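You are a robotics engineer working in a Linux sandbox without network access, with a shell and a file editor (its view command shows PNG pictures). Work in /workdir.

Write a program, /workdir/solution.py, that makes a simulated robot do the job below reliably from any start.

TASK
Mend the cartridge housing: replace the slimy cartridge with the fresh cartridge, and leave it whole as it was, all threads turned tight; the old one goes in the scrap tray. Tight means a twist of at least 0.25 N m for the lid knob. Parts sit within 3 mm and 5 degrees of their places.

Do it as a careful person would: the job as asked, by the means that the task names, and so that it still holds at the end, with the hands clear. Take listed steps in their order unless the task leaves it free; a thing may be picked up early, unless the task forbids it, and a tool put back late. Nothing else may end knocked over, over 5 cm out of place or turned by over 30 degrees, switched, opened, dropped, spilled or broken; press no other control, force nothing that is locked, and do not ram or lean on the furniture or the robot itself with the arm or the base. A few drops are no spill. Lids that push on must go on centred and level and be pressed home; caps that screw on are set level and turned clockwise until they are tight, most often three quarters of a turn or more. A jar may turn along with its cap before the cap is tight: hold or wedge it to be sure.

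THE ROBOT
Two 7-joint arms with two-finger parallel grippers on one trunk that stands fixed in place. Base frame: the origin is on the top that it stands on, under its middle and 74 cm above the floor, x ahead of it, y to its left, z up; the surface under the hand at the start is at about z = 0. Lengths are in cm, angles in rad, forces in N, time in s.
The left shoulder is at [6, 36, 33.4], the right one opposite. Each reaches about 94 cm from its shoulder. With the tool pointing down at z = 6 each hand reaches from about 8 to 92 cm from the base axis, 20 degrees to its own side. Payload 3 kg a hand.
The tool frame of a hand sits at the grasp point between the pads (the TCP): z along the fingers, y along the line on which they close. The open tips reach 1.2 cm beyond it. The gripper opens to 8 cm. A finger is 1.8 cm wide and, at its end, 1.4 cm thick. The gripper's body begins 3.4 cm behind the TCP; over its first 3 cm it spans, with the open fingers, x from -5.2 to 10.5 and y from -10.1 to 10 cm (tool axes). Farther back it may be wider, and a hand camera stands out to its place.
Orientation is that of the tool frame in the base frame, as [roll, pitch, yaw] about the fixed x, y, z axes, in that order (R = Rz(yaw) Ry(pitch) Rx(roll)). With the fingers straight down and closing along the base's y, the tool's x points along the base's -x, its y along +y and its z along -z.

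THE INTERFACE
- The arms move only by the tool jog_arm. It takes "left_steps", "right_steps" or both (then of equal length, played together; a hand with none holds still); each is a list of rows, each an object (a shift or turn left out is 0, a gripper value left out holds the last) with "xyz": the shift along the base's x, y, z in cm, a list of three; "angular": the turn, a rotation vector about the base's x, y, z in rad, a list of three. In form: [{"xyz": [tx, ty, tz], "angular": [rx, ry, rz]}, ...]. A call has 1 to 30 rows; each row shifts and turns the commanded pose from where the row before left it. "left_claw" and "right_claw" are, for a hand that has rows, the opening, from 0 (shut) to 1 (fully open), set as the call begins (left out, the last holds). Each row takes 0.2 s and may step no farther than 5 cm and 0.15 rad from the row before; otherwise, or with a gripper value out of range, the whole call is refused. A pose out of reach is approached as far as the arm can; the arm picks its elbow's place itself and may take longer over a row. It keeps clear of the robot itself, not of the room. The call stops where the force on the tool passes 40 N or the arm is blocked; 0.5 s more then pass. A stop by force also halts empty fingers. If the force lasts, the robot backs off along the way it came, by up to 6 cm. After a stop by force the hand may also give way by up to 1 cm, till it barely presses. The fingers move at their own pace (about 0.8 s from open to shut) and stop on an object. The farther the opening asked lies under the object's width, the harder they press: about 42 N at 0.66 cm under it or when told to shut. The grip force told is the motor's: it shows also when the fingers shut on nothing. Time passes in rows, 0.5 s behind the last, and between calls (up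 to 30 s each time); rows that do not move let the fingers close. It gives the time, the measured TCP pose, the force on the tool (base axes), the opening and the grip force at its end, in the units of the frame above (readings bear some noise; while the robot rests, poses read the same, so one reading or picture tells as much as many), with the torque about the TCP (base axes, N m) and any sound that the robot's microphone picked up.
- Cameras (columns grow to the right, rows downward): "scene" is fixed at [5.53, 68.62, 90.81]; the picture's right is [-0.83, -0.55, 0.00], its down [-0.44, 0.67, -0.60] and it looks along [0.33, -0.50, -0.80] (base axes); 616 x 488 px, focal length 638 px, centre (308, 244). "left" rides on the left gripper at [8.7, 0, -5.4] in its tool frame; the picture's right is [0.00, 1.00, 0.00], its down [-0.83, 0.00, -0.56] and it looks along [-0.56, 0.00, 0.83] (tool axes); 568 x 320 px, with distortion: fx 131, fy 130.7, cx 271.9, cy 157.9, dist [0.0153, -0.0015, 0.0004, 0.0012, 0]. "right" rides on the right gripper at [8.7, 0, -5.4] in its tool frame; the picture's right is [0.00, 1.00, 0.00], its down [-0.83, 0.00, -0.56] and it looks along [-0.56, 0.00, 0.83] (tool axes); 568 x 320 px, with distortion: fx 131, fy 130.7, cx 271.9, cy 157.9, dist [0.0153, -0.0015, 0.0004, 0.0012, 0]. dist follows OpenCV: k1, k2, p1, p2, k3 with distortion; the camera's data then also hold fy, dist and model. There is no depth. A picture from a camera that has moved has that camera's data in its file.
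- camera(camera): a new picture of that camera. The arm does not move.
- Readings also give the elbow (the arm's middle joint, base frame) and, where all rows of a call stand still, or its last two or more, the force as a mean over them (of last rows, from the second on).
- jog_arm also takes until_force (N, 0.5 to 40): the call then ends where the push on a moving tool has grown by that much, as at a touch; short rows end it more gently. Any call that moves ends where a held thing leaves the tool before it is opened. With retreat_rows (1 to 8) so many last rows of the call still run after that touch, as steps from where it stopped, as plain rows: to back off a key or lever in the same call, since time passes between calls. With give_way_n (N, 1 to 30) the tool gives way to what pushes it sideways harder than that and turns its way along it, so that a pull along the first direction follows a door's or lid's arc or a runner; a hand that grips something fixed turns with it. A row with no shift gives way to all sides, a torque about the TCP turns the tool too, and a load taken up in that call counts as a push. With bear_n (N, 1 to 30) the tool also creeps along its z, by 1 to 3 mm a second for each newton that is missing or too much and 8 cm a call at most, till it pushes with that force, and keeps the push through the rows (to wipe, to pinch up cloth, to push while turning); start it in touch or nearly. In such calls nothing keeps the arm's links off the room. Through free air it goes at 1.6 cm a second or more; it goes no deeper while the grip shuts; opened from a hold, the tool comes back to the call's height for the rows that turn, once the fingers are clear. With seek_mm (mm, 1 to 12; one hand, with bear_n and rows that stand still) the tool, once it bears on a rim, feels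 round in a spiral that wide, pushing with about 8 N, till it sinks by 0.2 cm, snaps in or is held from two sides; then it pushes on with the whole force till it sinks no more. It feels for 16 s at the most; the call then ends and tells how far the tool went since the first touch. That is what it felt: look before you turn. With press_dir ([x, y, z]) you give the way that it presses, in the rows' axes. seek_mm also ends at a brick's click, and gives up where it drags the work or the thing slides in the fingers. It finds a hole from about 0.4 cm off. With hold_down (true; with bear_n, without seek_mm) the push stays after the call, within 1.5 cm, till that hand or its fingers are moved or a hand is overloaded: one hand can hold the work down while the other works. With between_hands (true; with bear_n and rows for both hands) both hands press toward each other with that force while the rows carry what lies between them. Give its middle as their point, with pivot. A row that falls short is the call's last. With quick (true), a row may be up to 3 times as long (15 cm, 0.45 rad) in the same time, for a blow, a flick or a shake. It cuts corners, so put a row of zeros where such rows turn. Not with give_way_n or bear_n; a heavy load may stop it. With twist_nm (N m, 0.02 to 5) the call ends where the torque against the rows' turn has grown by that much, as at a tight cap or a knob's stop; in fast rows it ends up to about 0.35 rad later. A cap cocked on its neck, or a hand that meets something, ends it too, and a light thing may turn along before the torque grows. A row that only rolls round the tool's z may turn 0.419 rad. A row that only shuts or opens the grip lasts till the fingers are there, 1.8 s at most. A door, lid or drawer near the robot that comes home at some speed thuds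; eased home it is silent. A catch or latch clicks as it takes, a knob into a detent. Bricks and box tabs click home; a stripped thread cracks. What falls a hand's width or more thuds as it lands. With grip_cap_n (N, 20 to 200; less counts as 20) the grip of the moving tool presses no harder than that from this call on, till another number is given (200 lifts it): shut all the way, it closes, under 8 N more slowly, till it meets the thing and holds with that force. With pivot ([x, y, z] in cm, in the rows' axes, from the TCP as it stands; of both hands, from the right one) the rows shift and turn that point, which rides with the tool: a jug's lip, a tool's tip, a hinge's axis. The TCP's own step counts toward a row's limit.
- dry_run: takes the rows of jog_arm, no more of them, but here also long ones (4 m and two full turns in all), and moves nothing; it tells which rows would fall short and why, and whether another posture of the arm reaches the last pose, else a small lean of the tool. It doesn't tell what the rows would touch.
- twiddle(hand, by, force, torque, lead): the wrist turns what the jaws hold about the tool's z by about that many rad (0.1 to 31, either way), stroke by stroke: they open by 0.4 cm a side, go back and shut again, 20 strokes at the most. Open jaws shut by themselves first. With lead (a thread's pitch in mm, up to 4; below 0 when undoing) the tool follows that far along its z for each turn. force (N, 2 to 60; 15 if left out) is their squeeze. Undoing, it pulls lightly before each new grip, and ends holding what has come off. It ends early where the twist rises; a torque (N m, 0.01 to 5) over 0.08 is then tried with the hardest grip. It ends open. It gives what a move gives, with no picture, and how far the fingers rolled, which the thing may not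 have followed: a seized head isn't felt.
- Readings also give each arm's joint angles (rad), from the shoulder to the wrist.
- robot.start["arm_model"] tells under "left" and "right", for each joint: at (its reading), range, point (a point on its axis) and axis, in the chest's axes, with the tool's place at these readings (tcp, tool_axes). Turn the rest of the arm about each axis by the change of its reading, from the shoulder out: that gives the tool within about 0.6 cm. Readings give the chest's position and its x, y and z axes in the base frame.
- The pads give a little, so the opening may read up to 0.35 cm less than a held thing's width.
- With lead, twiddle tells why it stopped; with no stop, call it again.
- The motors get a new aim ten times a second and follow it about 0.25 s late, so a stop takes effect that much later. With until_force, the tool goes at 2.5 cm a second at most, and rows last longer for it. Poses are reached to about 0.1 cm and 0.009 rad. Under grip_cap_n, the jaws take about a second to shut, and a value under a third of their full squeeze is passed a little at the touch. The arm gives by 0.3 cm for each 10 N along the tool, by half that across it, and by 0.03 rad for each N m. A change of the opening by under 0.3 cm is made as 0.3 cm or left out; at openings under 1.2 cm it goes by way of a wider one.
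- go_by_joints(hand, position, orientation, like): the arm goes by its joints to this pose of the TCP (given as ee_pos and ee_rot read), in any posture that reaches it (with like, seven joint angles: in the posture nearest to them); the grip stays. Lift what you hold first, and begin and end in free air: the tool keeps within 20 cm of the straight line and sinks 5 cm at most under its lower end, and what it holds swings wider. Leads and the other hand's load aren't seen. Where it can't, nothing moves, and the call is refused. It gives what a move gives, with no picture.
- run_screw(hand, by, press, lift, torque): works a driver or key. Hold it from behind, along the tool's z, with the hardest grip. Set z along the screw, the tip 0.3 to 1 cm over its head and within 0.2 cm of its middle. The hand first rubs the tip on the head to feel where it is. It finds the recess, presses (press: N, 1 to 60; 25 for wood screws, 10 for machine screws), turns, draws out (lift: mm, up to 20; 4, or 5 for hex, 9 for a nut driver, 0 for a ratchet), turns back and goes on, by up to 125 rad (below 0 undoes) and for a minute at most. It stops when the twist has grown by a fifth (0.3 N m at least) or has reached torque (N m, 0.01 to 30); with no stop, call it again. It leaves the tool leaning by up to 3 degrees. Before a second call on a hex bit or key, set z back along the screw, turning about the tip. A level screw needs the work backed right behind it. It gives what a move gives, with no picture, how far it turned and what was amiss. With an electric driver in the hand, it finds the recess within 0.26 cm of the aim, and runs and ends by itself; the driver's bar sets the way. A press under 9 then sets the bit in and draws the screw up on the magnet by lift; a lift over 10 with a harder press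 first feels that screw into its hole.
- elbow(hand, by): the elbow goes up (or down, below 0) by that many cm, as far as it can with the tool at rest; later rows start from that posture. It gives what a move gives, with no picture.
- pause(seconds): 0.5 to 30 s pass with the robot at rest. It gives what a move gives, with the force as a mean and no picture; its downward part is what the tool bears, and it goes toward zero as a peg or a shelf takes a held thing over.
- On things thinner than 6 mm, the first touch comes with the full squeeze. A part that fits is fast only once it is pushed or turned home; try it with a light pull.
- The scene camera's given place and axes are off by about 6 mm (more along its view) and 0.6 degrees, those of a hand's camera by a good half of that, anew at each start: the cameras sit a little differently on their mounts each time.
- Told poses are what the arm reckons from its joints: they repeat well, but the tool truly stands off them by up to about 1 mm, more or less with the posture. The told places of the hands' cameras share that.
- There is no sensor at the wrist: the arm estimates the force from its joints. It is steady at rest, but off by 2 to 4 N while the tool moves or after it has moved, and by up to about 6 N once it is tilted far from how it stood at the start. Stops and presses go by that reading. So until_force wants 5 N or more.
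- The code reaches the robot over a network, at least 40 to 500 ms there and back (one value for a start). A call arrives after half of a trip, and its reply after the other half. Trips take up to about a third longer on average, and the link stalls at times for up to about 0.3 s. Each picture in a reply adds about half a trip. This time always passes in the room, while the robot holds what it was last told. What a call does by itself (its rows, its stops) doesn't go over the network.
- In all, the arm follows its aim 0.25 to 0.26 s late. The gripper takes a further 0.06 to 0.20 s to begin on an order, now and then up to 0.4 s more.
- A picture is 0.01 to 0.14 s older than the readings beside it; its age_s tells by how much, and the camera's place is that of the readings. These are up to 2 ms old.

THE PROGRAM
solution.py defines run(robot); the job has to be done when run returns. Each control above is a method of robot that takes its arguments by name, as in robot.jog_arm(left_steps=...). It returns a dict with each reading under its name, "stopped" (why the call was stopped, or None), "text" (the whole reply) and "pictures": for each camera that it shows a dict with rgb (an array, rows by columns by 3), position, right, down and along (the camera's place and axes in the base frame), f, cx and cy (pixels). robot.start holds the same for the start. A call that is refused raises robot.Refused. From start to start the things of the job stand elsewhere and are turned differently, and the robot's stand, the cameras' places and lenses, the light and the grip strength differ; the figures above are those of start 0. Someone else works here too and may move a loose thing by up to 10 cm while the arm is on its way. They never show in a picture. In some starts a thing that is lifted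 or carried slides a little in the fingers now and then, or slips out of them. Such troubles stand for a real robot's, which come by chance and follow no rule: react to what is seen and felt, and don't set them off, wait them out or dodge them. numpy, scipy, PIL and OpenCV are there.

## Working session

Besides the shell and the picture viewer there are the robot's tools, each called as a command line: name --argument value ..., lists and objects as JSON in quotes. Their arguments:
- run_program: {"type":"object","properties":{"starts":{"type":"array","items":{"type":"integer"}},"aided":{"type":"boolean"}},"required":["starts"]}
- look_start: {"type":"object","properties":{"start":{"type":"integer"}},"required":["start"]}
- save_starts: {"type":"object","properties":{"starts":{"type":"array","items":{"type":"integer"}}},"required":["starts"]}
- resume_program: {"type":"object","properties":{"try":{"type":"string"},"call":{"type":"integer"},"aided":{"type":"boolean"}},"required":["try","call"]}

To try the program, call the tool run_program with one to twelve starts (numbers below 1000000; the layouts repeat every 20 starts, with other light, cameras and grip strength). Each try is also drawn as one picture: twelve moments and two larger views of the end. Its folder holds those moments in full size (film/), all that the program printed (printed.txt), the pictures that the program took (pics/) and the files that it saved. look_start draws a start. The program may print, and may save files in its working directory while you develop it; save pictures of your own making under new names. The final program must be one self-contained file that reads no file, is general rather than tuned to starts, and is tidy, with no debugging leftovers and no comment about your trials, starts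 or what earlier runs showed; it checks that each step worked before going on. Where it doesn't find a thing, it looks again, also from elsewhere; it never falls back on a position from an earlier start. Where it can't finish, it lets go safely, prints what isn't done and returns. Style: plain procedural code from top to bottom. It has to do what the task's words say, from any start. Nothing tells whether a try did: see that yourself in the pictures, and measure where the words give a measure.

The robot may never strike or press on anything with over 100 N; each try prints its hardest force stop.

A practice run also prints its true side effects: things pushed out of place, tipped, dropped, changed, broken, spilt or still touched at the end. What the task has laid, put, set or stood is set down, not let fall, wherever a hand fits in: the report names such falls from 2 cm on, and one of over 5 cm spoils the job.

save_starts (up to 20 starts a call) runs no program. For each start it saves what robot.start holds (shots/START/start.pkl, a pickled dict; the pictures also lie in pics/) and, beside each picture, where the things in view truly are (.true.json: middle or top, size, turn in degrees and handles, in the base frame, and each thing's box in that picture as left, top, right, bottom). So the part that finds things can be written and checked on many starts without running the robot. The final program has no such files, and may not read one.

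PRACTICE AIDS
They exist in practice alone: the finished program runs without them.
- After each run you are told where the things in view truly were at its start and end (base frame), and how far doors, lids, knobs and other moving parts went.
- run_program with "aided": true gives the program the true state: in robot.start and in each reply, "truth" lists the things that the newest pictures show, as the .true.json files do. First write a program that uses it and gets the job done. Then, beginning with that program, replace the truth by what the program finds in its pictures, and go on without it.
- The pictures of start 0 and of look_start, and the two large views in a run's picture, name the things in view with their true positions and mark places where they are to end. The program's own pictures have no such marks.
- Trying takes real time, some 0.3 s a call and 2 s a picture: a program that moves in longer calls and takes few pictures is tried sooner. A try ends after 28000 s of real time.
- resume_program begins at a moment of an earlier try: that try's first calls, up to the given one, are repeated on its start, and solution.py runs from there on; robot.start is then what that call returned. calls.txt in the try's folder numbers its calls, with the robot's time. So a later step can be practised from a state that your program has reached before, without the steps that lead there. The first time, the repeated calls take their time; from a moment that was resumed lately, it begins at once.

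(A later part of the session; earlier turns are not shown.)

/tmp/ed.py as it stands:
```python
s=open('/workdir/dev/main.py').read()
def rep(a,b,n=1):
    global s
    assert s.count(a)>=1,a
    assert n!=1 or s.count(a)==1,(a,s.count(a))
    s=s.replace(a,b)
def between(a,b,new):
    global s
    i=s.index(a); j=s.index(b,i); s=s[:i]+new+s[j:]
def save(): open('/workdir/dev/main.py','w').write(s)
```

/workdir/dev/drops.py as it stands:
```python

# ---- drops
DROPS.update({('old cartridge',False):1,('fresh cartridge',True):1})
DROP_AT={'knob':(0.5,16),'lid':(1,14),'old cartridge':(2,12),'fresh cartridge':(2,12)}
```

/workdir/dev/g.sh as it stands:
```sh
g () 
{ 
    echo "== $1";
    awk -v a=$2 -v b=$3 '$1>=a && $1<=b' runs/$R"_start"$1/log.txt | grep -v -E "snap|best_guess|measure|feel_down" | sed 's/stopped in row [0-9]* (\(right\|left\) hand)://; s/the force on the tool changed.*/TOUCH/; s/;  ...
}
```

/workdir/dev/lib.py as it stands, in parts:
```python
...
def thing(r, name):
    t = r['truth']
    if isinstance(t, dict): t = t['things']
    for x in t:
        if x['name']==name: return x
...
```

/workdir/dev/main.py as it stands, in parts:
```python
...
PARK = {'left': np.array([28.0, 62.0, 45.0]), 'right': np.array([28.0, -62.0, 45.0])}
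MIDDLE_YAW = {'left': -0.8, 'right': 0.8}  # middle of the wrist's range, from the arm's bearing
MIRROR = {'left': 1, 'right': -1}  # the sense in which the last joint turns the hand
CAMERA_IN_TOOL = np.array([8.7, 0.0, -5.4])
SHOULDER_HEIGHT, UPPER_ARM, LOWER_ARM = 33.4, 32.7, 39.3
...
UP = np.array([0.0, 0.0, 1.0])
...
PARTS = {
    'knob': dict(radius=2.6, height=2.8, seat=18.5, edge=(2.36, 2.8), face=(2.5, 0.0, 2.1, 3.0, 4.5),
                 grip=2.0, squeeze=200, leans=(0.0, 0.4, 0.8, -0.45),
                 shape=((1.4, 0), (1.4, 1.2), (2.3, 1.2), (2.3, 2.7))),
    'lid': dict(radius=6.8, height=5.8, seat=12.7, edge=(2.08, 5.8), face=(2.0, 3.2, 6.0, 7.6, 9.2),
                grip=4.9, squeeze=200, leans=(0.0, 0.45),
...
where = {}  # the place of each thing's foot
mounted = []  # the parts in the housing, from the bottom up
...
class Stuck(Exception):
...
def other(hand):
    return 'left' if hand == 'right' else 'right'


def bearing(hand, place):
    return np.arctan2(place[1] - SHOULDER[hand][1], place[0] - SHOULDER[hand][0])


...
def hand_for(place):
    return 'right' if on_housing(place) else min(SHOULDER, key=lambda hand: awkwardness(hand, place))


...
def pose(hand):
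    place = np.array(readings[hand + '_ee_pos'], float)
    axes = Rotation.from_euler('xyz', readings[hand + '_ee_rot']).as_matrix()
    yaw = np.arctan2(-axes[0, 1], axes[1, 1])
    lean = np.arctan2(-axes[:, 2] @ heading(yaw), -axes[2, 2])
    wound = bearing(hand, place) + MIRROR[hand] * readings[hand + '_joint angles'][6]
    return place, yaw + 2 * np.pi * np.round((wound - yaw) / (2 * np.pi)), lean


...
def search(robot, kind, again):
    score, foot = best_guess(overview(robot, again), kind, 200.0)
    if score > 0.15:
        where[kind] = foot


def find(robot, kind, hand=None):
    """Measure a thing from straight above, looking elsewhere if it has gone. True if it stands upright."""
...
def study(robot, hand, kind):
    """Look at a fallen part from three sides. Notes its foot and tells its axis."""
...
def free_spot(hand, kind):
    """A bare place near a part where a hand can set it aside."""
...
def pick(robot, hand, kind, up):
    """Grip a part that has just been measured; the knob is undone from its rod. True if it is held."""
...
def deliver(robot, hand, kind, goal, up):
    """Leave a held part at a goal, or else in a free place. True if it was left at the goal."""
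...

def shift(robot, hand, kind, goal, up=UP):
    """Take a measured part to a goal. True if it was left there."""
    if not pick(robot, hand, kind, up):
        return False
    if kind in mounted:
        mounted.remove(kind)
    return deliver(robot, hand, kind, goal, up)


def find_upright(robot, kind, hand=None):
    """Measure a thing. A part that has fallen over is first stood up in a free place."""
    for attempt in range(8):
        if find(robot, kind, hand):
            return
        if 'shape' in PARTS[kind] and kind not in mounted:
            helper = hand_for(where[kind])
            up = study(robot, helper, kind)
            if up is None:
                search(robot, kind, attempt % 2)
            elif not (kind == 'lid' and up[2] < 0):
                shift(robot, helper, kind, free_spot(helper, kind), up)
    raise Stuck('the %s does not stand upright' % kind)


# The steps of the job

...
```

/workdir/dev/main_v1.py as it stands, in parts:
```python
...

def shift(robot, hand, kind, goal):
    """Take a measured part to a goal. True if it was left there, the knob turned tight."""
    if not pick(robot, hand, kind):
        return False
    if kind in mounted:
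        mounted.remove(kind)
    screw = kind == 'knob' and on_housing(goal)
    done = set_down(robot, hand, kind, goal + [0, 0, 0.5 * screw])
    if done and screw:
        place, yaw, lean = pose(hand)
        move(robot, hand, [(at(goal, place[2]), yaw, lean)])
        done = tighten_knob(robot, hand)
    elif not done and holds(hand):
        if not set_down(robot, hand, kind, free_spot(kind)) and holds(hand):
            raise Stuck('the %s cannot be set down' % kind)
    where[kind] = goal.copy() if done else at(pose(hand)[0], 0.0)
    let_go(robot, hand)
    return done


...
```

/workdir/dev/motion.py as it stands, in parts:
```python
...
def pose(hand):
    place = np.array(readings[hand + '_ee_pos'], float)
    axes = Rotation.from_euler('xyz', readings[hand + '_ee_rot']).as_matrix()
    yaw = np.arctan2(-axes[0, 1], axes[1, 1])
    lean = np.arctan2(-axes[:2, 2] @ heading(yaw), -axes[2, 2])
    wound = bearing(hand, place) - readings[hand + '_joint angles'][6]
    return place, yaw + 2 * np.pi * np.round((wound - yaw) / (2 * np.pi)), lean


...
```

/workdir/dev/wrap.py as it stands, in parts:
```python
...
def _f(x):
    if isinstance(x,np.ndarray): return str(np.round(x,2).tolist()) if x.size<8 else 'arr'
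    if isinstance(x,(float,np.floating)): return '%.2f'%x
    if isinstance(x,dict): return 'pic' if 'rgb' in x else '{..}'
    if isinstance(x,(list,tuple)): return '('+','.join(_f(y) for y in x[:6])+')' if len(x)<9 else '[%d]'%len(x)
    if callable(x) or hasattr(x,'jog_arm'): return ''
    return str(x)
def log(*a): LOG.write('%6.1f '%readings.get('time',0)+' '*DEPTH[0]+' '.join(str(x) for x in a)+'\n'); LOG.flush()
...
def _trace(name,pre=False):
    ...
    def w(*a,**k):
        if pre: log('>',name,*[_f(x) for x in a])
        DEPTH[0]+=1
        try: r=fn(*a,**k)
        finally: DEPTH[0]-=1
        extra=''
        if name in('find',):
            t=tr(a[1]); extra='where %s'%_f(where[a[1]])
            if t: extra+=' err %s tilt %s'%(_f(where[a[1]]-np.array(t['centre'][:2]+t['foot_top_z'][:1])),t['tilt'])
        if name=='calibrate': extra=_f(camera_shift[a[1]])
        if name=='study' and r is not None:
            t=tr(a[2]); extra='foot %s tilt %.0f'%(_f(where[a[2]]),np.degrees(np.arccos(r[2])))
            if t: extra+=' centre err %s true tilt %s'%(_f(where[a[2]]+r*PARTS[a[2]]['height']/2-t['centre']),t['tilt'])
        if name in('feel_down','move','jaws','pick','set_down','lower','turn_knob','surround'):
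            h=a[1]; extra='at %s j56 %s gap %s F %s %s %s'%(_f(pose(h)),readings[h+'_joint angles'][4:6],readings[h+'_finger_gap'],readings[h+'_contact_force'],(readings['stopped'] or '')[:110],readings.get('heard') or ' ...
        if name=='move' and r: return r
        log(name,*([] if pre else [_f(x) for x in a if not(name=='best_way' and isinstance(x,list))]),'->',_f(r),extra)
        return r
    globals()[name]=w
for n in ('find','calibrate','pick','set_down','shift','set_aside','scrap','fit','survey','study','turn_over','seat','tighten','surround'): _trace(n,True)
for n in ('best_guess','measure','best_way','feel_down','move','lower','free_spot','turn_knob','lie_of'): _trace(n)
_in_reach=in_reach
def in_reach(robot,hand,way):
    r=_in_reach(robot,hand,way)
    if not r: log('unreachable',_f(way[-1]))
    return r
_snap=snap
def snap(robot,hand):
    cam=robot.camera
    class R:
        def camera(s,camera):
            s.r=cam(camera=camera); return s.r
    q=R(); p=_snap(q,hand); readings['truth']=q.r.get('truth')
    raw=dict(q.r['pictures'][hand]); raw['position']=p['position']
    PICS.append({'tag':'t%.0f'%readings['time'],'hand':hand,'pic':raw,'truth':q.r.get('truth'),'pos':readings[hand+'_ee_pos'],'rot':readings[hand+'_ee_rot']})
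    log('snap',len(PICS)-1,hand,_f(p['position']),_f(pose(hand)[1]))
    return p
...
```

```bash
cd /workdir; cat > /tmp/e1.py <<'EOF'
exec(open('/tmp/ed.py').read())
rep("""MIDDLE_YAW = {'left': -0.8, 'right': 0.8}  # middle of the wrist's range, from the arm's bearing
""","""MIDDLE_YAW = {'left': -0.8, 'right': 0.8}  # middle of the wrist's range, from the arm's bearing
MIRROR = {'left': 1, 'right': -1}  # the sense in which the last joint turns the hand
""")
rep("wound = bearing(hand, place) - readings","wound = bearing(hand, place) + MIRROR[hand] * readings")
save()
EOF
python3 /tmp/e1.py; cat dev/pm.py; for s in 0 1 3 4 5 7 8 11 13 14 15 17; do echo -n "$s: "; grep -m1 DROP runs/033_start$s/printed.txt | tr '\n' ' '; t=$(grep -m1 DROP runs/033_start$s/printed.txt | sed 's/^t//; s/ .*//'); awk -v t=$t '$2>=t-0.6 && $2<=t+3' runs/033_start$s/calls.txt | tr '\n' ';'; echo; done
```

```text
import sys,pickle,cv2,numpy as np
# pm.py out cols scale tags(comma or all) runs...
out,cols,sc,tags=sys.argv[1],int(sys.argv[2]),float(sys.argv[3]),sys.argv[4]
runs=sys.argv[5:]; crop=None
if runs[0].startswith('crop='): crop=[int(x) for x in runs[0][5:].split(',')]; runs=runs[1:]
ims=[]
for r in runs:
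    for i,p in enumerate(pickle.load(open(r+'/pics.pkl','rb'))):
        if tags=='all' or p['tag'] in tags.split(',') or str(i) in tags.split(','):
            im=p['pic']['rgb'][...,::-1].copy()
            if crop: im=im[crop[1]:crop[3],crop[0]:crop[2]]
            im=cv2.resize(im,None,fx=sc,fy=sc,interpolation=cv2.INTER_CUBIC if sc>1 else cv2.INTER_AREA)
            cv2.putText(im,'%s %d %s'%(r.rstrip('/').split('start')[-1],i,p['tag']),(4,14),0,0.5,(0,255,255),1); ims.append(im)
H,W=ims[0].shape[:2]; rows=-(-len(ims)//cols)
M=np.zeros((rows*H,cols*W,3),np.uint8)
for k,i in enumerate(ims): M[k//cols*H:k//cols*H+H,k%cols*W:k%cols*W+W]=cv2.resize(i,(W,H))
cv2.imwrite(out,M)
0: t305 DROP old cartridge at 11.4 from the housing 93 304.7 s jog_arm;94 306.4 s jog_arm;95 306.6 s dry_run;
1: t303 DROP old cartridge at 6.7 from the housing 91 302.8 s jog_arm;92 304.5 s jog_arm;93 304.8 s dry_run;
3: t298 DROP old cartridge at 6.6 from the housing 89 298.3 s jog_arm;90 299.9 s jog_arm;91 300.1 s dry_run;
4: t301 DROP old cartridge at 11.3 from the housing 89 301.0 s jog_arm;90 302.7 s jog_arm;91 303.1 s dry_run;
5: t302 DROP old cartridge at 2.2 from the housing 94 302.0 s jog_arm;95 303.6 s jog_arm;
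7: t331 DROP old cartridge at 12.0 from the housing 89 331.4 s jog_arm;90 333.4 s jog_arm;
8: t310 DROP old cartridge at 2.3 from the housing 86 309.7 s jog_arm;87 311.6 s jog_arm;
11: t331 DROP old cartridge at 5.3 from the housing 90 330.6 s jog_arm;91 332.4 s jog_arm;92 333.0 s dry_run;
13: t301 DROP old cartridge at 5.4 from the housing 87 300.8 s jog_arm;88 302.5 s jog_arm;89 302.9 s dry_run;
14: t288 DROP old cartridge at 7.7 from the housing 87 287.6 s jog_arm;88 289.1 s jog_arm;89 289.3 s dry_run;
15: t290 DROP old cartridge at 7.0 from the housing 88 290.0 s jog_arm;89 291.6 s jog_arm;90 291.9 s dry_run;
17: t297 DROP old cartridge at 10.6 from the housing 94 297.2 s jog_arm;95 298.7 s jog_arm;96 299.0 s dry_run;
```

```bash
cd /workdir; cat > /tmp/e1.py <<'EOF'
exec(open('/tmp/ed.py').read())
between("def find_upright(","# The steps of the job",'''def stand_up(robot, kind, up):
    """Stand a fallen part in a free place, with the nearer hand or else with the other."""
    near = hand_for(where[kind])
    for hand in (near, other(near)):
        if pick(robot, hand, kind, up):
            deliver(robot, hand, kind, free_spot(hand, kind), up)
            return


def find_upright(robot, kind, hand=None):
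    """Measure a thing. A part that has fallen over is first stood up."""
    for attempt in range(8):
        if find(robot, kind, hand):
            return
        if 'shape' in PARTS[kind] and kind not in mounted:
            up = study(robot, hand_for(where[kind]), kind)
            if up is None:
                search(robot, kind, attempt % 2)
            elif not (kind == 'lid' and up[2] < 0):
                stand_up(robot, kind, up)
    raise Stuck('the %s does not stand upright' % kind)


''')
rep("""def shift(robot, hand, kind, goal, up=UP):
    \"\"\"Take a measured part to a goal. True if it was left there.\"\"\"
    if not pick(robot, hand, kind, up):
        return False
    if kind in mounted:
        mounted.remove(kind)
    return deliver(robot, hand, kind, goal, up)
""","""def shift(robot, hand, kind, goal):
    \"\"\"Take a measured, upright part to a goal. True if it was left there.\"\"\"
    if not pick(robot, hand, kind, UP):
        return False
    if kind in mounted:
        mounted.remove(kind)
    return deliver(robot, hand, kind, goal, UP)
""")
save()
w=open('/workdir/dev/wrap.py').read()
w=w.replace("""    r=_in_reach(robot,hand,way)
    if not r: log('unreachable',_f(way[-1]))
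""","""    class R:
        def dry_run(s,**k):
            s.r=robot.dry_run(**k); return s.r
    q=R(); r=_in_reach(q,hand,way)
    if not r: log('unreachable',_f(way[-1]),q.r['text'][:200].replace('\\n',' '))
""").replace("'study','turn_over'","'study','stand_up','turn_over'").replace("readings.get('heard') or ''","''")
open('/workdir/dev/wrap.py','w').write(w)
EOF
python3 /tmp/e1.py; cat dev/main.py dev/wrap.py dev/drops.py > solution.py; python3 -c "import ast;ast.parse(open('solution.py').read())"; . dev/g.sh; R=033; g 4 325 400
```

```text
== 4
 329.1   lie_of (pic,pic,pic) old cartridge [28.0, 34.75, 0.0] -> ([28.87, 26.55, 4.8],[-0.1, 1.0, -0.0],0.66) 
 329.1  study -> [-0.1, 1.0, -0.0] foot [28.87, 26.55, 4.8] tilt 90 centre err [0.06, -0.03, -0.21] true tilt 90
 329.1  free_spot left old cartridge -> [39.25, 54.75, 0.0] 
 329.1  > shift  left old cartridge [39.25, 54.75, 0.0] [-0.1, 1.0, -0.0]
 329.1   > pick  left old cartridge [-0.1, 1.0, -0.0]
 329.1    > surround  left old cartridge [-0.1, 1.0, -0.0]
 329.1      unreachable ([27.63, 39.17, 26.77],-1.47,-0.75)
 329.1     best_way  left  old cartridge 0.26  -> (([32.07, 46.42, 20.3],0.26,0.72),([27.8, 39.37, 20.3],1.41,1.05),([27.8, 39.37, 4.77],1.41,1.05),([27.8, 39.37, 26.77],1.41,1.05)) 
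 354.3    surround -> True at ([27.67, 38.8, 4.8],1.41,1.05) j56 [1.014, 1.332] gap 7.2 F [-1.3, 0.3, -0.9]  
 361.1   pick -> False at ([27.74, 39.54, 9.71],1.41,1.05) j56 [0.827, 1.316] gap 6.42 F [-1.1, -3.1, -0.1]  
 361.1  shift -> False 
 361.1  > find  old cartridge None
 361.1   best_way  left  None 1.41 -> (([27.74, 39.54, 20.3],1.41,1.05),([31.5, 28.07, 20.3],0.52,0.71),([31.5, 28.07, 19.72],0.52,0.71)) 
 366.8   best_way  left  None 0.52 -> (([31.43, 28.13, 19.68],0.52,0.72),([32.12, 26.26, 19.72],0.52,0.71),([32.12, 26.26, 19.72],0.52,0.71)) 
 373.8    ELBOW {'hand': 'left', 'by': 30} [-15.91, 46.49, 55.3] ([27.96, 62.05, 45.11],-0.00,0.01)
 375.9   best_way  right  None 0.00 -> (([28.01, -62.0, 45.01],-0.00,-0.00),([48.32, -24.0, 45.94],0.00,0.35),([48.32, -24.0, 45.94],0.00,0.35)) 
 380.2   best_way  right  None 0.00 -> (([48.31, -24.01, 45.89],0.00,0.35),([46.32, 8.0, 45.94],0.00,0.35),([46.32, 8.0, 45.94],0.00,0.35)) 
 390.5   best_way  left  None -0.00 -> (([28.0, 62.0, 45.09],-0.00,0.01),([32.14, 18.86, 21.0],-0.79,0.71),([32.14, 18.86, 19.72],-0.79,0.71)) 
 397.0   best_way  left  None -0.79 -> (([32.15, 18.9, 21.0],-0.79,0.72),([30.39, 26.11, 21.0],-0.79,0.71),([30.39, 26.11, 19.72],-0.79,0.71)) 
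```

run_program --starts '[0,1,3,4,5,7,8,11,13,14,15,17]' --aided true

```text
start 0: the program ran to its end; ended at 1021 s after 372 calls; force stops 0; side effects: none; picture: runs/034_start0/film.png
truly, at the start (base frame, cm): fresh cartridge middle [24.7, -15.4, 6.3], turned 170.0 degrees; housing lid middle [35.0, 10.0, 15.6], turned -90.0 degrees; lid knob middle [35.0, 10.0, 19.9], turned -90.0 degrees; scrap top [37.7, 37.7, 0.4], turned -98.0 degrees; leaflet middle [60.5, 34.2, 13.3], turned -85.0 degrees; scrap tray middle [37.7, 37.7, 1.5], turned -98.0 degrees; housing tank middle [35.0, 10.0, 9.9], turned -90.0 degrees
truly, at the end (base frame, cm): housing lid middle [34.9, 10.0, 15.6], turned -90.0 degrees; lid knob middle [34.9, 10.0, 19.9], turned -79.0 degrees; slimy cartridge middle [38.0, 38.4, 6.7], turned 120.0 degrees; scrap top [37.9, 38.2, 0.4], turned -98.0 degrees
t311 DROP old cartridge at 11.4 from the housing
t351 study old cartridge tilt 115 true (114, [39.6, 41.6, 6.4])
t430 study old cartridge tilt 90 true (90, [35.8, 54.2, 4.6])
t587 DROP fresh cartridge at 5.8 from the housing
t616 study fresh cartridge tilt 90 true (90, [11.6, -11.8, 4.6])
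t698 set_down fresh cartridge failed, holds False, at [42.27, -25.2, 23.23], 36.0 from the housing
Done: the fresh cartridge is in, the knob is tight and the old cartridge is in the tray.
end t1021

start 1: the program ran to its end; ended at 841 s after 617 calls; force stops 0; side effects: cf old was dropped, not set down; picture: runs/034_start1/film.png
truly, at the start (base frame, cm): fresh cartridge middle [42.3, -32.7, 6.3], turned -35.0 degrees; housing lid middle [35.0, 0.0, 15.6], turned -90.0 degrees; lid knob middle [35.0, 0.0, 19.9], turned -90.0 degrees; scrap top [30.9, 29.1, 0.4], turned -72.0 degrees; leaflet middle [59.2, 17.7, 13.3], turned -84.0 degrees; scrap tray middle [30.9, 29.1, 1.5], turned -72.0 degrees
truly, at the end (base frame, cm): fresh cartridge middle [42.3, -32.7, 6.3], turned -35.0 degrees; housing lid middle [41.6, -50.0, 2.9], turned -90.0 degrees; lid knob middle [50.5, -15.8, 1.4], turned -142.0 degrees; slimy cartridge middle [21.4, 17.0, 4.6], turned 168.0 degrees; scrap top [30.6, 29.9, 0.4], turned -76.0 degrees
t300 DROP old cartridge at 6.7 from the housing
t338 study old cartridge tilt 90 true (90, [21.4, 17.0, 4.6])
t406 study old cartridge tilt 90 true (90, [21.4, 17.0, 4.6])
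t472 study old cartridge tilt 90 true (90, [21.4, 17.0, 4.6])
t540 study old cartridge tilt 90 true (90, [21.4, 17.0, 4.6])
t608 study old cartridge tilt 90 true (90, [21.4, 17.0, 4.6])
t675 study old cartridge tilt 90 true (90, [21.4, 17.0, 4.6])
t743 study old cartridge tilt 90 true (90, [21.4, 17.0, 4.6])
t810 study old cartridge tilt 90 true (90, [21.4, 17.0, 4.6])
Stopped: the old cartridge does not stand upright. Not done: scrap the old cartridge, put the fresh cartridge in, put the lid on, turn the knob tight.
end t840

start 3: the program ran to its end; ended at 717 s after 430 calls; force stops 2, the hardest at 40 N; side effects: cf old was dropped, not set down; picture: runs/034_start3/film.png
truly, at the start (base frame, cm): fresh cartridge middle [28.9, -19.4, 6.3], turned -129.0 degrees; housing lid middle [25.0, 5.0, 15.6], turned -90.0 degrees; lid knob middle [25.0, 5.0, 19.9], turned -90.0 degrees; scrap top [24.9, 33.4, 0.4], turned -105.0 degrees; leaflet middle [48.6, 28.9, 13.3], turned -90.0 degrees
truly, at the end (base frame, cm): fresh cartridge middle [28.9, -19.4, 6.3], turned -129.0 degrees; housing lid middle [45.3, -26.0, 2.9], turned -90.0 degrees; lid knob middle [39.2, -11.8, 1.4], turned -2.0 degrees; slimy cartridge middle [21.5, 23.7, 4.9], turned -167.0 degrees; scrap top [25.1, 36.2, 0.4], turned -105.0 degrees
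t296 DROP old cartridge at 6.6 from the housing
t330 study old cartridge tilt 90 true (87, [23.1, 24.1, 4.9])
t396 study old cartridge tilt 90 true (87, [23.1, 24.1, 4.9])
t494 study old cartridge tilt 90 true (87, [23.1, 24.1, 4.9])
t561 study old cartridge tilt 90 true (87, [23.1, 24.1, 4.9])
t651 study old cartridge tilt 90 true (87, [23.1, 24.1, 4.9])
t696 set_down old cartridge failed, holds True, at [24.53, 29.58, 4.96], 24.5 from the housing
t696 set_down old cartridge failed, holds True, at [24.53, 29.58, 4.96], 24.5 from the housing
t696 set_down old cartridge failed, holds True, at [24.53, 29.58, 4.96], 24.5 from the housing
t696 set_down old cartridge failed, holds True, at [24.53, 29.58, 4.96], 24.5 from the housing
Stopped: the old cartridge cannot be set down. Not done: scrap the old cartridge, put the fresh cartridge in, put the lid on, turn the knob tight.
end t717

start 4: the program ran to its end; ended at 794 s after 728 calls; force stops 0; side effects: none; picture: runs/034_start4/film.png
truly, at the start (base frame, cm): fresh cartridge middle [13.4, -12.9, 6.3], turned 24.0 degrees; housing lid middle [30.0, 5.0, 15.6], turned -90.0 degrees; lid knob middle [30.0, 5.0, 19.9], turned -90.0 degrees; scrap top [29.7, 32.2, 0.4], turned -66.0 degrees; leaflet middle [53.7, 21.5, 13.3], turned -96.0 degrees; scrap tray middle [29.7, 32.2, 1.5], turned -66.0 degrees; housing tank middle [30.0, 5.0, 9.9], turned -90.0 degrees
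truly, at the end (base frame, cm): fresh cartridge middle [13.4, -12.9, 6.3], turned 24.0 degrees; housing lid middle [52.9, -14.2, 2.9], turned -90.0 degrees; lid knob middle [37.9, -15.5, 1.4], turned -147.0 degrees; slimy cartridge middle [33.5, 52.0, 4.6], turned -53.0 degrees; scrap top [29.7, 32.5, 0.4], turned -66.0 degrees
t297 DROP old cartridge at 11.4 from the housing
t326 study old cartridge tilt 106 true (106, [30.8, 35.0, 6.0])
t414 study old cartridge tilt 90 true (90, [33.5, 52.0, 4.6])
t470 study old cartridge tilt 90 true (90, [33.5, 52.0, 4.6])
t528 study old cartridge tilt 91 true (90, [33.5, 52.0, 4.6])
t586 study old cartridge tilt 90 true (90, [33.5, 52.0, 4.6])
t643 study old cartridge tilt 91 true (90, [33.5, 52.0, 4.6])
t702 study old cartridge tilt 91 true (90, [33.5, 52.0, 4.6])
t761 study old cartridge tilt 90 true (90, [33.5, 52.0, 4.6])
Stopped: the old cartridge does not stand upright. Not done: scrap the old cartridge, put the fresh cartridge in, put the lid on, turn the knob tight.
end t794

start 5: the program ran to its end; ended at 1159 s after 454 calls; force stops 0; side effects: cf old was dropped, not set down; picture: runs/034_start5/film.png
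truly, at the start (base frame, cm): fresh cartridge middle [34.5, -32.9, 6.3], turned -110.0 degrees; housing lid middle [25.0, -10.0, 15.6], turned -90.0 degrees; lid knob middle [25.0, -10.0, 19.9], turned -90.0 degrees; scrap top [25.0, 19.9, 0.4], turned -92.0 degrees; leaflet middle [52.4, 25.3, 13.3], turned -101.0 degrees
truly, at the end (base frame, cm): fresh cartridge middle [34.5, -32.9, 6.3], turned -110.0 degrees; housing lid middle [50.9, -10.3, 2.9], turned -90.0 degrees; lid knob middle [42.9, -22.5, 1.4], turned -106.0 degrees; slimy cartridge middle [25.9, 9.3, 6.1], turned 55.0 degrees; scrap top [25.1, 20.9, 0.4], turned -91.0 degrees
t305 DROP old cartridge at 2.1 from the housing
t376 study old cartridge tilt 110 true (115, [25.9, 9.3, 6.1])
t482 study old cartridge tilt 109 true (115, [25.9, 9.3, 6.1])
t559 study old cartridge tilt 109 true (115, [25.9, 9.3, 6.1])
t663 study old cartridge tilt 110 true (115, [25.9, 9.3, 6.1])
t770 study old cartridge tilt 109 true (115, [25.9, 9.3, 6.1])
t876 study old cartridge tilt 109 true (115, [25.9, 9.3, 6.1])
t980 study old cartridge tilt 108 true (115, [25.9, 9.3, 6.1])
t1088 study old cartridge tilt 108 true (115, [25.9, 9.3, 6.1])
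Stopped: the old cartridge does not stand upright. Not done: scrap the old cartridge, put the fresh cartridge in, put the lid on, turn the knob tight.
end t1159

start 7: the program ran to its end; ended at 1241 s after 752 calls; force stops 0; side effects: cf old is still touched; cf old was dropped, not set down; picture: runs/034_start7/film.png
truly, at the start (base frame, cm): fresh cartridge middle [33.3, -26.4, 6.3], turned -5.0 degrees; housing lid middle [35.0, -5.0, 15.6], turned -90.0 degrees; lid knob middle [35.0, -5.0, 19.9], turned -90.0 degrees; scrap top [30.5, 22.1, 0.4], turned -82.0 degrees; leaflet middle [65.6, 21.1, 13.3], turned -96.0 degrees
truly, at the end (base frame, cm): fresh cartridge middle [33.3, -26.4, 6.3], turned -5.0 degrees; housing lid middle [45.9, -39.3, 2.9], turned -90.0 degrees; lid knob middle [46.5, -23.7, 1.4], turned -139.0 degrees; slimy cartridge middle [11.2, -0.4, 4.8], turned 57.0 degrees; scrap top [30.2, 23.0, 0.4], turned -85.0 degrees
t198 set_down knob failed, holds False, at [46.51, -23.7, 19.61], 22.0 from the housing
t316 DROP old cartridge at 11.9 from the housing
t367 study old cartridge tilt 94 true (90, [20.5, 4.7, 4.6])
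t502 study old cartridge tilt 90 true (90, [11.2, -0.3, 4.8])
t615 study old cartridge tilt 90 true (90, [11.2, -0.3, 4.8])
t731 study old cartridge tilt 90 true (90, [11.2, -0.3, 4.8])
t844 study old cartridge tilt 90 true (90, [11.2, -0.3, 4.8])
t956 study old cartridge tilt 90 true (90, [11.2, -0.3, 4.8])
t1068 study old cartridge tilt 90 true (90, [11.2, -0.3, 4.8])
t1182 study old cartridge tilt 90 true (90, [11.2, -0.4, 4.8])
Stopped: the old cartridge does not stand upright. Not done: scrap the old cartridge, put the fresh cartridge in, put the lid on, turn the knob tight.
end t1240

start 8: the program ran to its end; ended at 1428 s after 599 calls; force stops 0; side effects: cf old was dropped, not set down; picture: runs/034_start8/film.png
truly, at the start (base frame, cm): fresh cartridge middle [17.7, -20.6, 6.3], turned -121.0 degrees; housing lid middle [30.0, 5.0, 15.6], turned -90.0 degrees; lid knob middle [30.0, 5.0, 19.9], turned -90.0 degrees; scrap top [26.0, 32.4, 0.4], turned -92.0 degrees; leaflet middle [49.8, 42.6, 13.3], turned -94.0 degrees; housing tank middle [30.0, 5.0, 9.9], turned -90.0 degrees
truly, at the end (base frame, cm): fresh cartridge middle [29.9, 4.9, 8.3], turned -83.0 degrees; housing lid middle [29.8, 4.9, 15.6], turned -94.0 degrees; lid knob middle [29.9, 4.9, 19.9], turned 34.0 degrees; slimy cartridge middle [26.1, 35.1, 6.7], turned 83.0 degrees; scrap top [26.0, 35.1, 0.4], turned -95.0 degrees
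t184 set_down knob failed, holds False, at [35.21, -8.5, 23.53], 14.5 from the housing
t252 study knob tilt 53 true (56, [39.9, -3.2, 1.9])
t289 set_down knob failed, holds False, at [39.92, -7.33, 21.76], 15.9 from the housing
t415 DROP old cartridge at 9.9 from the housing
t483 study old cartridge tilt 90 true (90, [24.6, 34.5, 5.0])
t516 set_down old cartridge failed, holds False, at [26.83, 52.16, 40.9], 47.2 from the housing
t588 study old cartridge tilt 55 true (52, [37.9, 52.6, 7.4])
t712 study old cartridge tilt 90 true (90, [35.6, 52.7, 4.6])
t814 study old cartridge tilt 8 true (0, [27.5, 67.6, 6.3])
t890 study old cartridge tilt 0 true (0, [28.5, 66.7, 6.3])
t1016 DROP fresh cartridge at 4.2 from the housing
t1049 study fresh cartridge tilt 90 true (90, [15.5, -20.9, 4.6])
Done: the fresh cartridge is in, the knob is tight and the old cartridge is in the tray.
end t1428

start 11: the program ran to its end; ended at 472 s after 281 calls; force stops 1, the hardest at 40 N; side effects: sc comb was pushed out of place; picture: runs/034_start11/film.png
truly, at the start (base frame, cm): fresh cartridge middle [26.9, -27.2, 6.3], turned 101.0 degrees; housing lid middle [25.0, 0.0, 15.6], turned -90.0 degrees; lid knob middle [25.0, 0.0, 19.9], turned -90.0 degrees; scrap top [25.6, 30.0, 0.4], turned -119.0 degrees; leaflet middle [50.4, 23.3, 13.3], turned -92.0 degrees
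truly, at the end (base frame, cm): fresh cartridge middle [26.9, -27.2, 6.3], turned 101.0 degrees; housing lid middle [44.3, -31.6, 2.9], turned -75.0 degrees; lid knob middle [39.0, -17.0, 1.4], turned -1.0 degrees; slimy cartridge middle [7.9, 21.0, 4.6], turned 111.0 degrees; scrap top [25.6, 30.3, 0.4], turned -120.0 degrees
t331 DROP old cartridge at 5.3 from the housing
t390 study old cartridge tilt 90 true (90, [7.9, 21.0, 4.6])
Stopped: a place to look from is out of reach. Not done: scrap the old cartridge, put the fresh cartridge in, put the lid on, turn the knob tight.
end t430

start 13: the program ran to its end; ended at 875 s after 639 calls; force stops 1, the hardest at 45 N; side effects: sc comb was pushed out of place; cf old was dropped, not set down; picture: runs/034_start13/film.png
truly, at the start (base frame, cm): fresh cartridge middle [34.5, -23.4, 6.3], turned 20.0 degrees; housing lid middle [35.0, 5.0, 15.6], turned -90.0 degrees; lid knob middle [35.0, 5.0, 19.9], turned -90.0 degrees; scrap top [36.6, 29.5, 0.4], turned -85.0 degrees; leaflet middle [57.2, 44.1, 13.3], turned -93.0 degrees; housing tank middle [35.0, 5.0, 9.9], turned -90.0 degrees; scrap tray middle [36.6, 29.5, 1.5], turned -85.0 degrees
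truly, at the end (base frame, cm): fresh cartridge middle [34.5, -23.4, 6.3], turned 20.0 degrees; housing lid middle [55.7, -3.3, 2.9], turned -90.0 degrees; lid knob middle [46.0, -14.3, 1.4], turned -131.0 degrees; slimy cartridge middle [17.9, 22.5, 4.6], turned -167.0 degrees; scrap top [36.6, 29.6, 0.4], turned -85.0 degrees
t302 DROP old cartridge at 5.4 from the housing
t351 study old cartridge tilt 90 true (90, [17.9, 22.5, 4.6])
t420 study old cartridge tilt 90 true (90, [17.9, 22.5, 4.6])
t491 study old cartridge tilt 90 true (90, [17.9, 22.5, 4.6])
t562 study old cartridge tilt 90 true (90, [17.9, 22.5, 4.6])
t633 study old cartridge tilt 90 true (90, [17.9, 22.5, 4.6])
t702 study old cartridge tilt 90 true (90, [17.9, 22.5, 4.6])
t772 study old cartridge tilt 90 true (90, [17.9, 22.5, 4.6])
t841 study old cartridge tilt 90 true (90, [17.9, 22.5, 4.6])
Stopped: the old cartridge does not stand upright. Not done: scrap the old cartridge, put the fresh cartridge in, put the lid on, turn the knob tight.
end t874

start 14: the program ran to its end; ended at 389 s after 178 calls; force stops 0; side effects: cf old was dropped, not set down; picture: runs/034_start14/film.png
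truly, at the start (base frame, cm): fresh cartridge middle [19.3, -27.0, 6.3], turned -59.0 degrees; housing lid middle [30.0, -5.0, 15.6], turned -90.0 degrees; lid knob middle [30.0, -5.0, 19.9], turned -90.0 degrees; scrap top [26.7, 19.6, 0.4], turned -110.0 degrees; leaflet middle [60.3, 19.3, 13.3], turned -83.0 degrees
truly, at the end (base frame, cm): fresh cartridge middle [19.3, -27.0, 6.3], turned -59.0 degrees; housing lid middle [55.8, -16.8, 2.9], turned -90.0 degrees; lid knob middle [42.0, -23.5, 1.4], turned -147.0 degrees; slimy cartridge middle [24.3, 26.5, 6.9], turned 55.0 degrees; scrap top [25.3, 21.8, 0.4], turned -108.0 degrees
t286 DROP old cartridge at 7.7 from the housing
Stopped: the old cartridge cannot be put into the tray. Not done: scrap the old cartridge, put the fresh cartridge in, put the lid on, turn the knob tight.
end t389

start 15: the program ran to its end; ended at 876 s after 656 calls; force stops 0; side effects: cf old was dropped, not set down; picture: runs/034_start15/film.png
truly, at the start (base frame, cm): fresh cartridge middle [20.0, -26.5, 6.3], turned -61.0 degrees; housing lid middle [30.0, 0.0, 15.6], turned -90.0 degrees; lid knob middle [30.0, 0.0, 19.9], turned -90.0 degrees; scrap top [25.0, 28.8, 0.4], turned -95.0 degrees; leaflet middle [57.1, 26.1, 13.3], turned -103.0 degrees
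truly, at the end (base frame, cm): fresh cartridge middle [20.0, -26.5, 6.3], turned -61.0 degrees; housing lid middle [51.6, -8.7, 2.9], turned -90.0 degrees; lid knob middle [40.3, -19.5, 1.4], turned -146.0 degrees; slimy cartridge middle [21.5, 15.9, 4.6], turned -163.0 degrees; scrap top [24.8, 29.6, 0.4], turned -97.0 degrees
t224 set_down lid failed, holds False, at [29.92, -0.16, 26.31], 0.1 from the housing
t308 DROP old cartridge at 7.0 from the housing
t337 study old cartridge tilt 90 true (87, [23.2, 17.6, 4.9])
t433 study old cartridge tilt 90 true (90, [21.5, 15.9, 4.6])
t503 study old cartridge tilt 90 true (90, [21.5, 15.9, 4.6])
t573 study old cartridge tilt 90 true (90, [21.5, 15.9, 4.6])
t642 study old cartridge tilt 90 true (90, [21.5, 15.9, 4.6])
t714 study old cartridge tilt 90 true (90, [21.5, 15.9, 4.6])
t781 study old cartridge tilt 90 true (90, [21.5, 15.9, 4.6])
t851 study old cartridge tilt 90 true (90, [21.5, 15.9, 4.6])
Stopped: the old cartridge does not stand upright. Not done: scrap the old cartridge, put the fresh cartridge in, put the lid on, turn the knob tight.
end t876

start 17: the program ran to its end; ended at 709 s after 464 calls; force stops 0; side effects: cf old was dropped, not set down; picture: runs/034_start17/film.png
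truly, at the start (base frame, cm): fresh cartridge middle [29.0, -24.5, 6.3], turned -56.0 degrees; housing lid middle [35.0, 5.0, 15.6], turned -90.0 degrees; lid knob middle [35.0, 5.0, 19.9], turned -90.0 degrees; scrap top [33.8, 29.5, 0.4], turned -73.0 degrees; leaflet middle [60.7, 26.7, 13.3], turned -81.0 degrees
truly, at the end (base frame, cm): fresh cartridge middle [29.0, -24.5, 6.3], turned -56.0 degrees; housing lid middle [55.8, -9.1, 2.9], turned -90.0 degrees; lid knob middle [42.8, -15.8, 1.4], turned 139.0 degrees; slimy cartridge middle [33.7, 28.7, 5.0], turned -175.0 degrees
t290 DROP old cartridge at 10.6 from the housing
t321 study old cartridge tilt 74 true (106, [30.8, 27.0, 6.0])
t397 study old cartridge tilt 106 true (106, [30.6, 27.6, 6.0])
t448 study old cartridge tilt 75 true (106, [30.6, 27.6, 6.0])
t549 study old cartridge tilt 89 true (90, [31.8, 28.5, 5.0])
t595 study old cartridge tilt 90 true (90, [31.8, 28.5, 5.0])
t644 study old cartridge tilt 90 true (90, [31.8, 28.5, 5.0])
t689 set_down old cartridge failed, holds True, at [30.11, 34.09, 4.96], 29.5 from the housing
t689 set_down old cartridge failed, holds True, at [30.11, 34.09, 4.96], 29.5 from the housing
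t689 set_down old cartridge failed, holds True, at [30.11, 34.09, 4.96], 29.5 from the housing
t689 set_down old cartridge failed, holds True, at [30.11, 34.09, 4.96], 29.5 from the housing
Stopped: the old cartridge cannot be set down. Not done: scrap the old cartridge, put the fresh cartridge in, put the lid on, turn the knob tight.
end t708
```

```bash
cd /workdir; h(){ echo "== $1"; awk -v a=$2 -v b=$3 '$1>=a && $1<=b' runs/034_start$1/log.txt | grep -v -E "snap|best_guess|measure|feel_down|> (pick|surround)" | awk '/unreachable/{n++; if(n<3)print; next}{if(n>2)print "   ..."n; n=0; print}' | cut -c1-330; }; h 1 337 375; h 4 413 440; h 13 350 385; h 15 432 470; h 7 501 560
```

```text
== 1
 337.8   lie_of (pic,pic,pic) old cartridge [22.0, 20.75, 0.0] -> ([19.86, 10.83, 4.76],[0.19, 0.98, 0.0],0.63) 
 337.8  study -> [0.19, 0.98, 0.0] foot [19.86, 10.83, 4.76] tilt 90 centre err [-0.34, -0.04, 0.16] true tilt 90
 337.8  > stand_up  old cartridge [0.19, 0.98, 0.0]
 337.8      unreachable ([22.27, 23.16, 26.76],-1.76,-0.60) left hand would fall short: row 3, 4, 5, 6, 7 (row 3: the arm would meet the robot's body; short by 0.3 cm and 0.052 rad; no clear posture reaches the last pose from here; it does with the tool turned
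 337.8      unreachable ([22.25, 23.06, 26.76],-1.76,-0.45) left hand would fall short: row 4, 5, 6, 7 (row 4: joint 2, 4 at its end (1 is at the shoulder); short by 2.2 cm and 0.367 rad; no clear posture reaches the last pose from here; it does with the tool 
   ...12
 337.8     best_way  left  old cartridge -0.26  -> None 
 355.5      ELBOW {'hand': 'left', 'by': 30} [-15.8, 44.9, 56.1] ([27.94, 61.99, 44.97],-0.00,-0.00)
 357.4    surround -> False at ([27.98, 61.95, 44.98],-0.00,-0.00) j56 [-0.099, 1.431] gap 7.98 F [0.1, 1.1, 0.3]  
 359.0   pick -> False at ([27.94, 61.98, 49.99],-0.00,-0.00) j56 [-0.094, 1.552] gap 7.98 F [0.0, -0.4, -1.3]  
 360.9      unreachable ([22.33, 23.03, 26.76],4.26,-0.45) right hand would fall short: row 9, 10, 11 (row 9: the arm would meet the other arm; short by 4.6 cm and 0.227 rad; no clear posture reaches the last pose from here; it does with the tool turned by [0
 360.9      unreachable ([22.29, 22.94, 26.76],4.26,-0.30) right hand would fall short: row 9, 10, 11 (row 9: the arm would meet the other arm; short by 4.9 cm and 0.244 rad; no clear posture reaches the last pose from here)
   ...26
 360.9     best_way  right  old cartridge 0.00  -> None 
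 360.9    surround -> False at ([28.1, -62.02, 44.95],0.00,0.00) j56 [-0.068, 1.436] gap 8.01 F [-1.6, 0.5, 1.0]  
 366.9   pick -> False at ([28.05, -61.98, 49.98],0.00,0.00) j56 [-0.065, 1.559] gap 8.01 F [-1.6, 1.1, 0.7]  
 366.9  stand_up -> None 
 366.9  > find  old cartridge None
 368.7   best_way  left  None -0.00 -> (([28.03, 62.03, 44.99],-0.00,-0.00),([22.79, 10.04, 20.26],-0.26,0.71),([22.79, 10.04, 19.72],-0.26,0.71)) 
== 4
 414.0   lie_of (pic,pic,pic) old cartridge [30.5, 49.5, 0.0] -> ([38.6, 55.79, 4.76],[-0.8, -0.59, 0.0],0.58) 
 414.0  study -> [-0.8, -0.59, 0.0] foot [38.6, 55.79, 4.76] tilt 90 centre err [0.07, 0.08, 0.16] true tilt 90
 414.0  > stand_up  old cartridge [-0.8, -0.59, 0.0]
 414.0      unreachable ([28.66, 48.45, 26.77],0.64,-0.30) left hand would fall short: row 3, 4, 5 (row 3: joint 2, 4 at its end (1 is at the shoulder); short by 2.4 cm and 0.175 rad; no clear posture reaches the last pose from here; it does with the tool tur
 414.0      unreachable ([28.57, 48.39, 26.77],0.64,-0.45) left hand would fall short: row 3, 4, 5 (row 3: the arm would meet the robot's body; short by 4.1 cm and 0.367 rad; another posture of the arm reaches the last pose)
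   ...30
 414.0     best_way  left  old cartridge 0.79  -> None 
 434.0    surround -> False at ([27.99, 62.05, 44.98],0.00,0.01) j56 [-0.202, 1.459] gap 8.0 F [0.9, -0.5, -1.6]  
 435.7   pick -> False at ([27.99, 62.06, 49.93],0.00,0.01) j56 [-0.187, 1.578] gap 8.0 F [1.8, -0.5, 0.2]  
 437.6      unreachable ([28.7, 48.41, 26.77],0.90,-0.30) right hand would fall short: row 5, 6, 7 (row 5: the arm is stretched; short by 3.3 cm and 0.035 rad; no clear posture reaches the last pose from here)
 437.6      unreachable ([28.7, 48.41, 26.77],4.04,0.30) right hand would fall short: row 8, 9, 10 (row 8: the arm is stretched; short by 3.6 cm and 0.122 rad; no clear posture reaches the last pose from here)
   ...30
 437.6     best_way  right  old cartridge -0.00  -> None 
 437.6    surround -> False at ([28.02, -61.95, 45.07],-0.00,-0.00) j56 [-0.241, 1.466] gap 7.98 F [-0.4, 0.2, -0.8]  
== 13
 351.0   lie_of (pic,pic,pic) old cartridge [16.75, 25.0, 0.0] -> ([19.34, 16.28, 4.76],[-0.22, 0.98, -0.0],0.84) 
 351.0  study -> [-0.22, 0.98, -0.0] foot [19.34, 16.28, 4.76] tilt 90 centre err [0.06, -0.13, 0.15] true tilt 90
 351.0  > stand_up  old cartridge [-0.22, 0.98, -0.0]
 351.0      unreachable ([16.68, 28.65, 26.75],-1.61,-0.75) left hand would fall short: row 3, 4, 5, 6, 7 (row 3: joint 2, 4 at its end (1 is at the shoulder); short by 2.1 cm and 0.314 rad; no clear posture reaches the last pose from here)
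 351.0      unreachable ([16.55, 28.64, 26.75],-1.35,-0.75) left hand would fall short: row 2, 3, 4, 5, 6 (row 2: the arm would meet the robot's body; short by 0.8 cm and 0.122 rad; no clear posture reaches the last pose from here)
   ...18
 351.0     best_way  left  old cartridge -0.52  -> None 
 369.4      ELBOW {'hand': 'left', 'by': 30} [-15.21, 43.71, 57.02] ([27.97, 62.03, 45.04],-0.00,0.01)
 371.3    surround -> False at ([28.06, 62.0, 45.04],-0.01,0.01) j56 [-0.136, 1.445] gap 8.0 F [-0.1, 1.0, -0.8]  
 373.0   pick -> False at ([28.09, 62.03, 50.02],-0.01,0.01) j56 [-0.127, 1.564] gap 8.0 F [0.3, 0.4, -0.5]  
 375.0      unreachable ([16.67, 28.34, 26.75],1.53,0.30) right hand would fall short: row 5, 6, 7 (row 5: the arm would meet the other arm; short by 12.5 cm and 0.209 rad; no clear posture reaches the last pose from here)
 375.0      unreachable ([16.67, 28.34, 26.75],4.67,-0.30) right hand would fall short: row 8, 9, 10, 11 (row 8: the arm would meet the other arm; short by 3.5 cm and 0.175 rad; no clear posture reaches the last pose from here)
   ...22
 375.0     best_way  right  old cartridge -0.00  -> None 
 375.0    surround -> False at ([28.11, -61.92, 45.02],-0.00,0.00) j56 [-0.33, 1.499] gap 7.97 F [0.0, -1.8, -2.3]  
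 381.6   pick -> False at ([28.12, -61.86, 50.05],-0.00,0.00) j56 [-0.298, 1.614] gap 7.97 F [-0.1, -0.9, -2.3]  
 381.6  stand_up -> None 
 381.6  > find  old cartridge None
 383.6   best_way  left  None 0.00 -> (([28.01, 61.96, 44.99],0.00,-0.01),([22.27, 15.49, 20.26],-0.26,0.71),([22.27, 15.49, 19.72],-0.26,0.71)) 
== 15
 433.4   lie_of (pic,pic,pic) old cartridge [20.75, 17.0, 0.0] -> ([23.22, 9.86, 4.75],[-0.29, 0.96, 0.0],0.69) 
 433.4  study -> [-0.29, 0.96, 0.0] foot [23.22, 9.86, 4.75] tilt 90 centre err [-0.1, -0.06, 0.16] true tilt 90
 433.4  > stand_up  old cartridge [-0.29, 0.96, 0.0]
 433.4      unreachable ([19.59, 21.78, 26.77],-1.27,-0.45) left hand would fall short: row 3, 4, 5, 6 (row 3: the arm would meet the robot's body; short by 1.4 cm and 0.157 rad; no clear posture reaches the last pose from here; it does with the tool turned by
 433.4      unreachable ([19.62, 21.68, 26.77],-1.27,-0.30) left hand would fall short: row 3, 4, 5, 6 (row 3: joint 4 at its end (1 is at the shoulder); short by 0.7 cm and 0.07 rad; no clear posture reaches the last pose from here; it does with the tool turn
   ...18
 433.4     best_way  left  old cartridge -0.52  -> None 
 449.7      ELBOW {'hand': 'left', 'by': 30} [-16.09, 50.09, 52.81] ([28.01, 62.1, 45.0],0.00,0.01)
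 451.5    surround -> False at ([28.08, 62.05, 44.99],-0.00,0.01) j56 [-0.216, 1.459] gap 7.98 F [1.3, -1.0, -0.4]  
 453.1   pick -> False at ([28.02, 62.05, 50.05],0.00,0.01) j56 [-0.199, 1.58] gap 7.98 F [0.4, -0.7, -2.0]  
 454.9      unreachable ([19.68, 21.69, 26.77],1.60,0.30) right hand would fall short: row 4, 5, 6 (row 4: the arm would meet the other arm; short by 5.0 cm and 0.087 rad; no clear posture reaches the last pose from here)
 454.9      unreachable ([19.62, 21.68, 26.77],1.87,0.30) right hand would fall short: row 5, 6, 7 (row 5: the arm would meet the other arm; short by 2.7 cm and 0.052 rad; no clear posture reaches the last pose from here; it does with the tool turned by [0.2
   ...18
 454.9     best_way  right  old cartridge -0.00  -> None 
 454.9    surround -> False at ([28.02, -61.82, 45.0],-0.00,-0.00) j56 [-0.284, 1.48] gap 7.98 F [0.3, 0.1, 0.0]  
 458.2   pick -> False at ([28.06, -61.82, 50.02],-0.00,-0.00) j56 [-0.258, 1.595] gap 7.98 F [-0.7, 1.1, -0.6]  
 458.2  stand_up -> None 
 458.2  > find  old cartridge None
 460.0   best_way  left  None -0.00 -> (([28.01, 62.05, 44.99],-0.00,-0.00),([26.15, 9.07, 29.72],-0.26,0.71),([26.15, 9.07, 29.72],-0.26,0.71)) 
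 464.8   best_way  left  None -0.26 -> (([26.1, 9.11, 29.78],-0.26,0.72),([24.68, 12.47, 22.7],-0.26,0.71),([24.68, 12.47, 19.72],-0.26,0.71)) 
 469.5   best_way  left  None -0.26 -> (([24.7, 12.5, 22.7],-0.26,0.72),([24.68, 12.47, 22.7],-0.26,0.71),([24.68, 12.47, 19.72],-0.26,0.71)) 
== 7
 502.5   lie_of (pic,pic,pic) old cartridge [10.25, 1.5, 0.0] -> ([16.8, -3.55, 4.75],[-0.85, 0.53, -0.0],0.67) 
 502.5  study -> [-0.85, 0.53, -0.0] foot [16.8, -3.55, 4.75] tilt 90 centre err [0.29, 0.05, -0.05] true tilt 90
 502.5  > stand_up  old cartridge [-0.85, 0.53, -0.0]
 519.6      unreachable ([6.05, 3.32, 26.75],2.32,0.90) right hand would fall short: row 6, 7, 8 (row 6: the arm would meet the robot's body; short by 12.9 cm and 0.454 rad; no clear posture reaches the last pose from here; it does with the tool turned by 
 519.6      unreachable ([6.12, 3.24, 26.75],2.32,0.75) right hand would fall short: row 6, 7, 8 (row 6: the arm would meet the robot's body; short by 10.5 cm and 0.367 rad; no clear posture reaches the last pose from here; it does with the tool turned by 
   ...22
 519.6     best_way  right  old cartridge -0.00  -> None 
 519.6    surround -> False at ([27.85, -61.96, 45.07],-0.00,0.01) j56 [-0.3, 1.492] gap 8.01 F [-3.5, 0.2, -0.1]  
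 533.6   pick -> False at ([27.85, -61.9, 50.06],-0.00,0.01) j56 [-0.274, 1.607] gap 8.01 F [-2.1, 0.3, -1.0]  
 535.8      unreachable ([6.03, 3.14, 26.75],-0.56,-0.75) left hand would fall short: row 3, 4, 5, 6 (row 3: joint 2 at its end (1 is at the shoulder); short by 18.6 cm and 0.262 rad; no clear posture reaches the last pose from here; it does with the tool tu
 535.8      unreachable ([6.12, 3.08, 26.75],-0.56,-0.60) left hand would fall short: row 3, 4, 5, 6 (row 3: joint 2 at its end (1 is at the shoulder); short by 17.6 cm and 0.227 rad; no clear posture reaches the last pose from here; it does with the tool tu
   ...30
 535.8     best_way  left  old cartridge 0.01  -> None 
 535.8    surround -> False at ([27.9, 62.06, 45.01],0.01,0.01) j56 [-0.208, 1.461] gap 8.01 F [-0.2, -0.4, 0.5]  
 553.8   pick -> False at ([27.89, 62.05, 49.97],0.01,0.01) j56 [-0.192, 1.58] gap 8.01 F [0.4, 1.1, 1.7]  
 553.8  stand_up -> None 
 553.8  > find  old cartridge None
 556.0   best_way  right  None 0.00 -> (([28.01, -62.04, 45.05],0.00,0.00),([19.42, -2.04, 20.25],0.52,0.71),([19.42, -2.04, 19.72],0.52,0.71)) 
```

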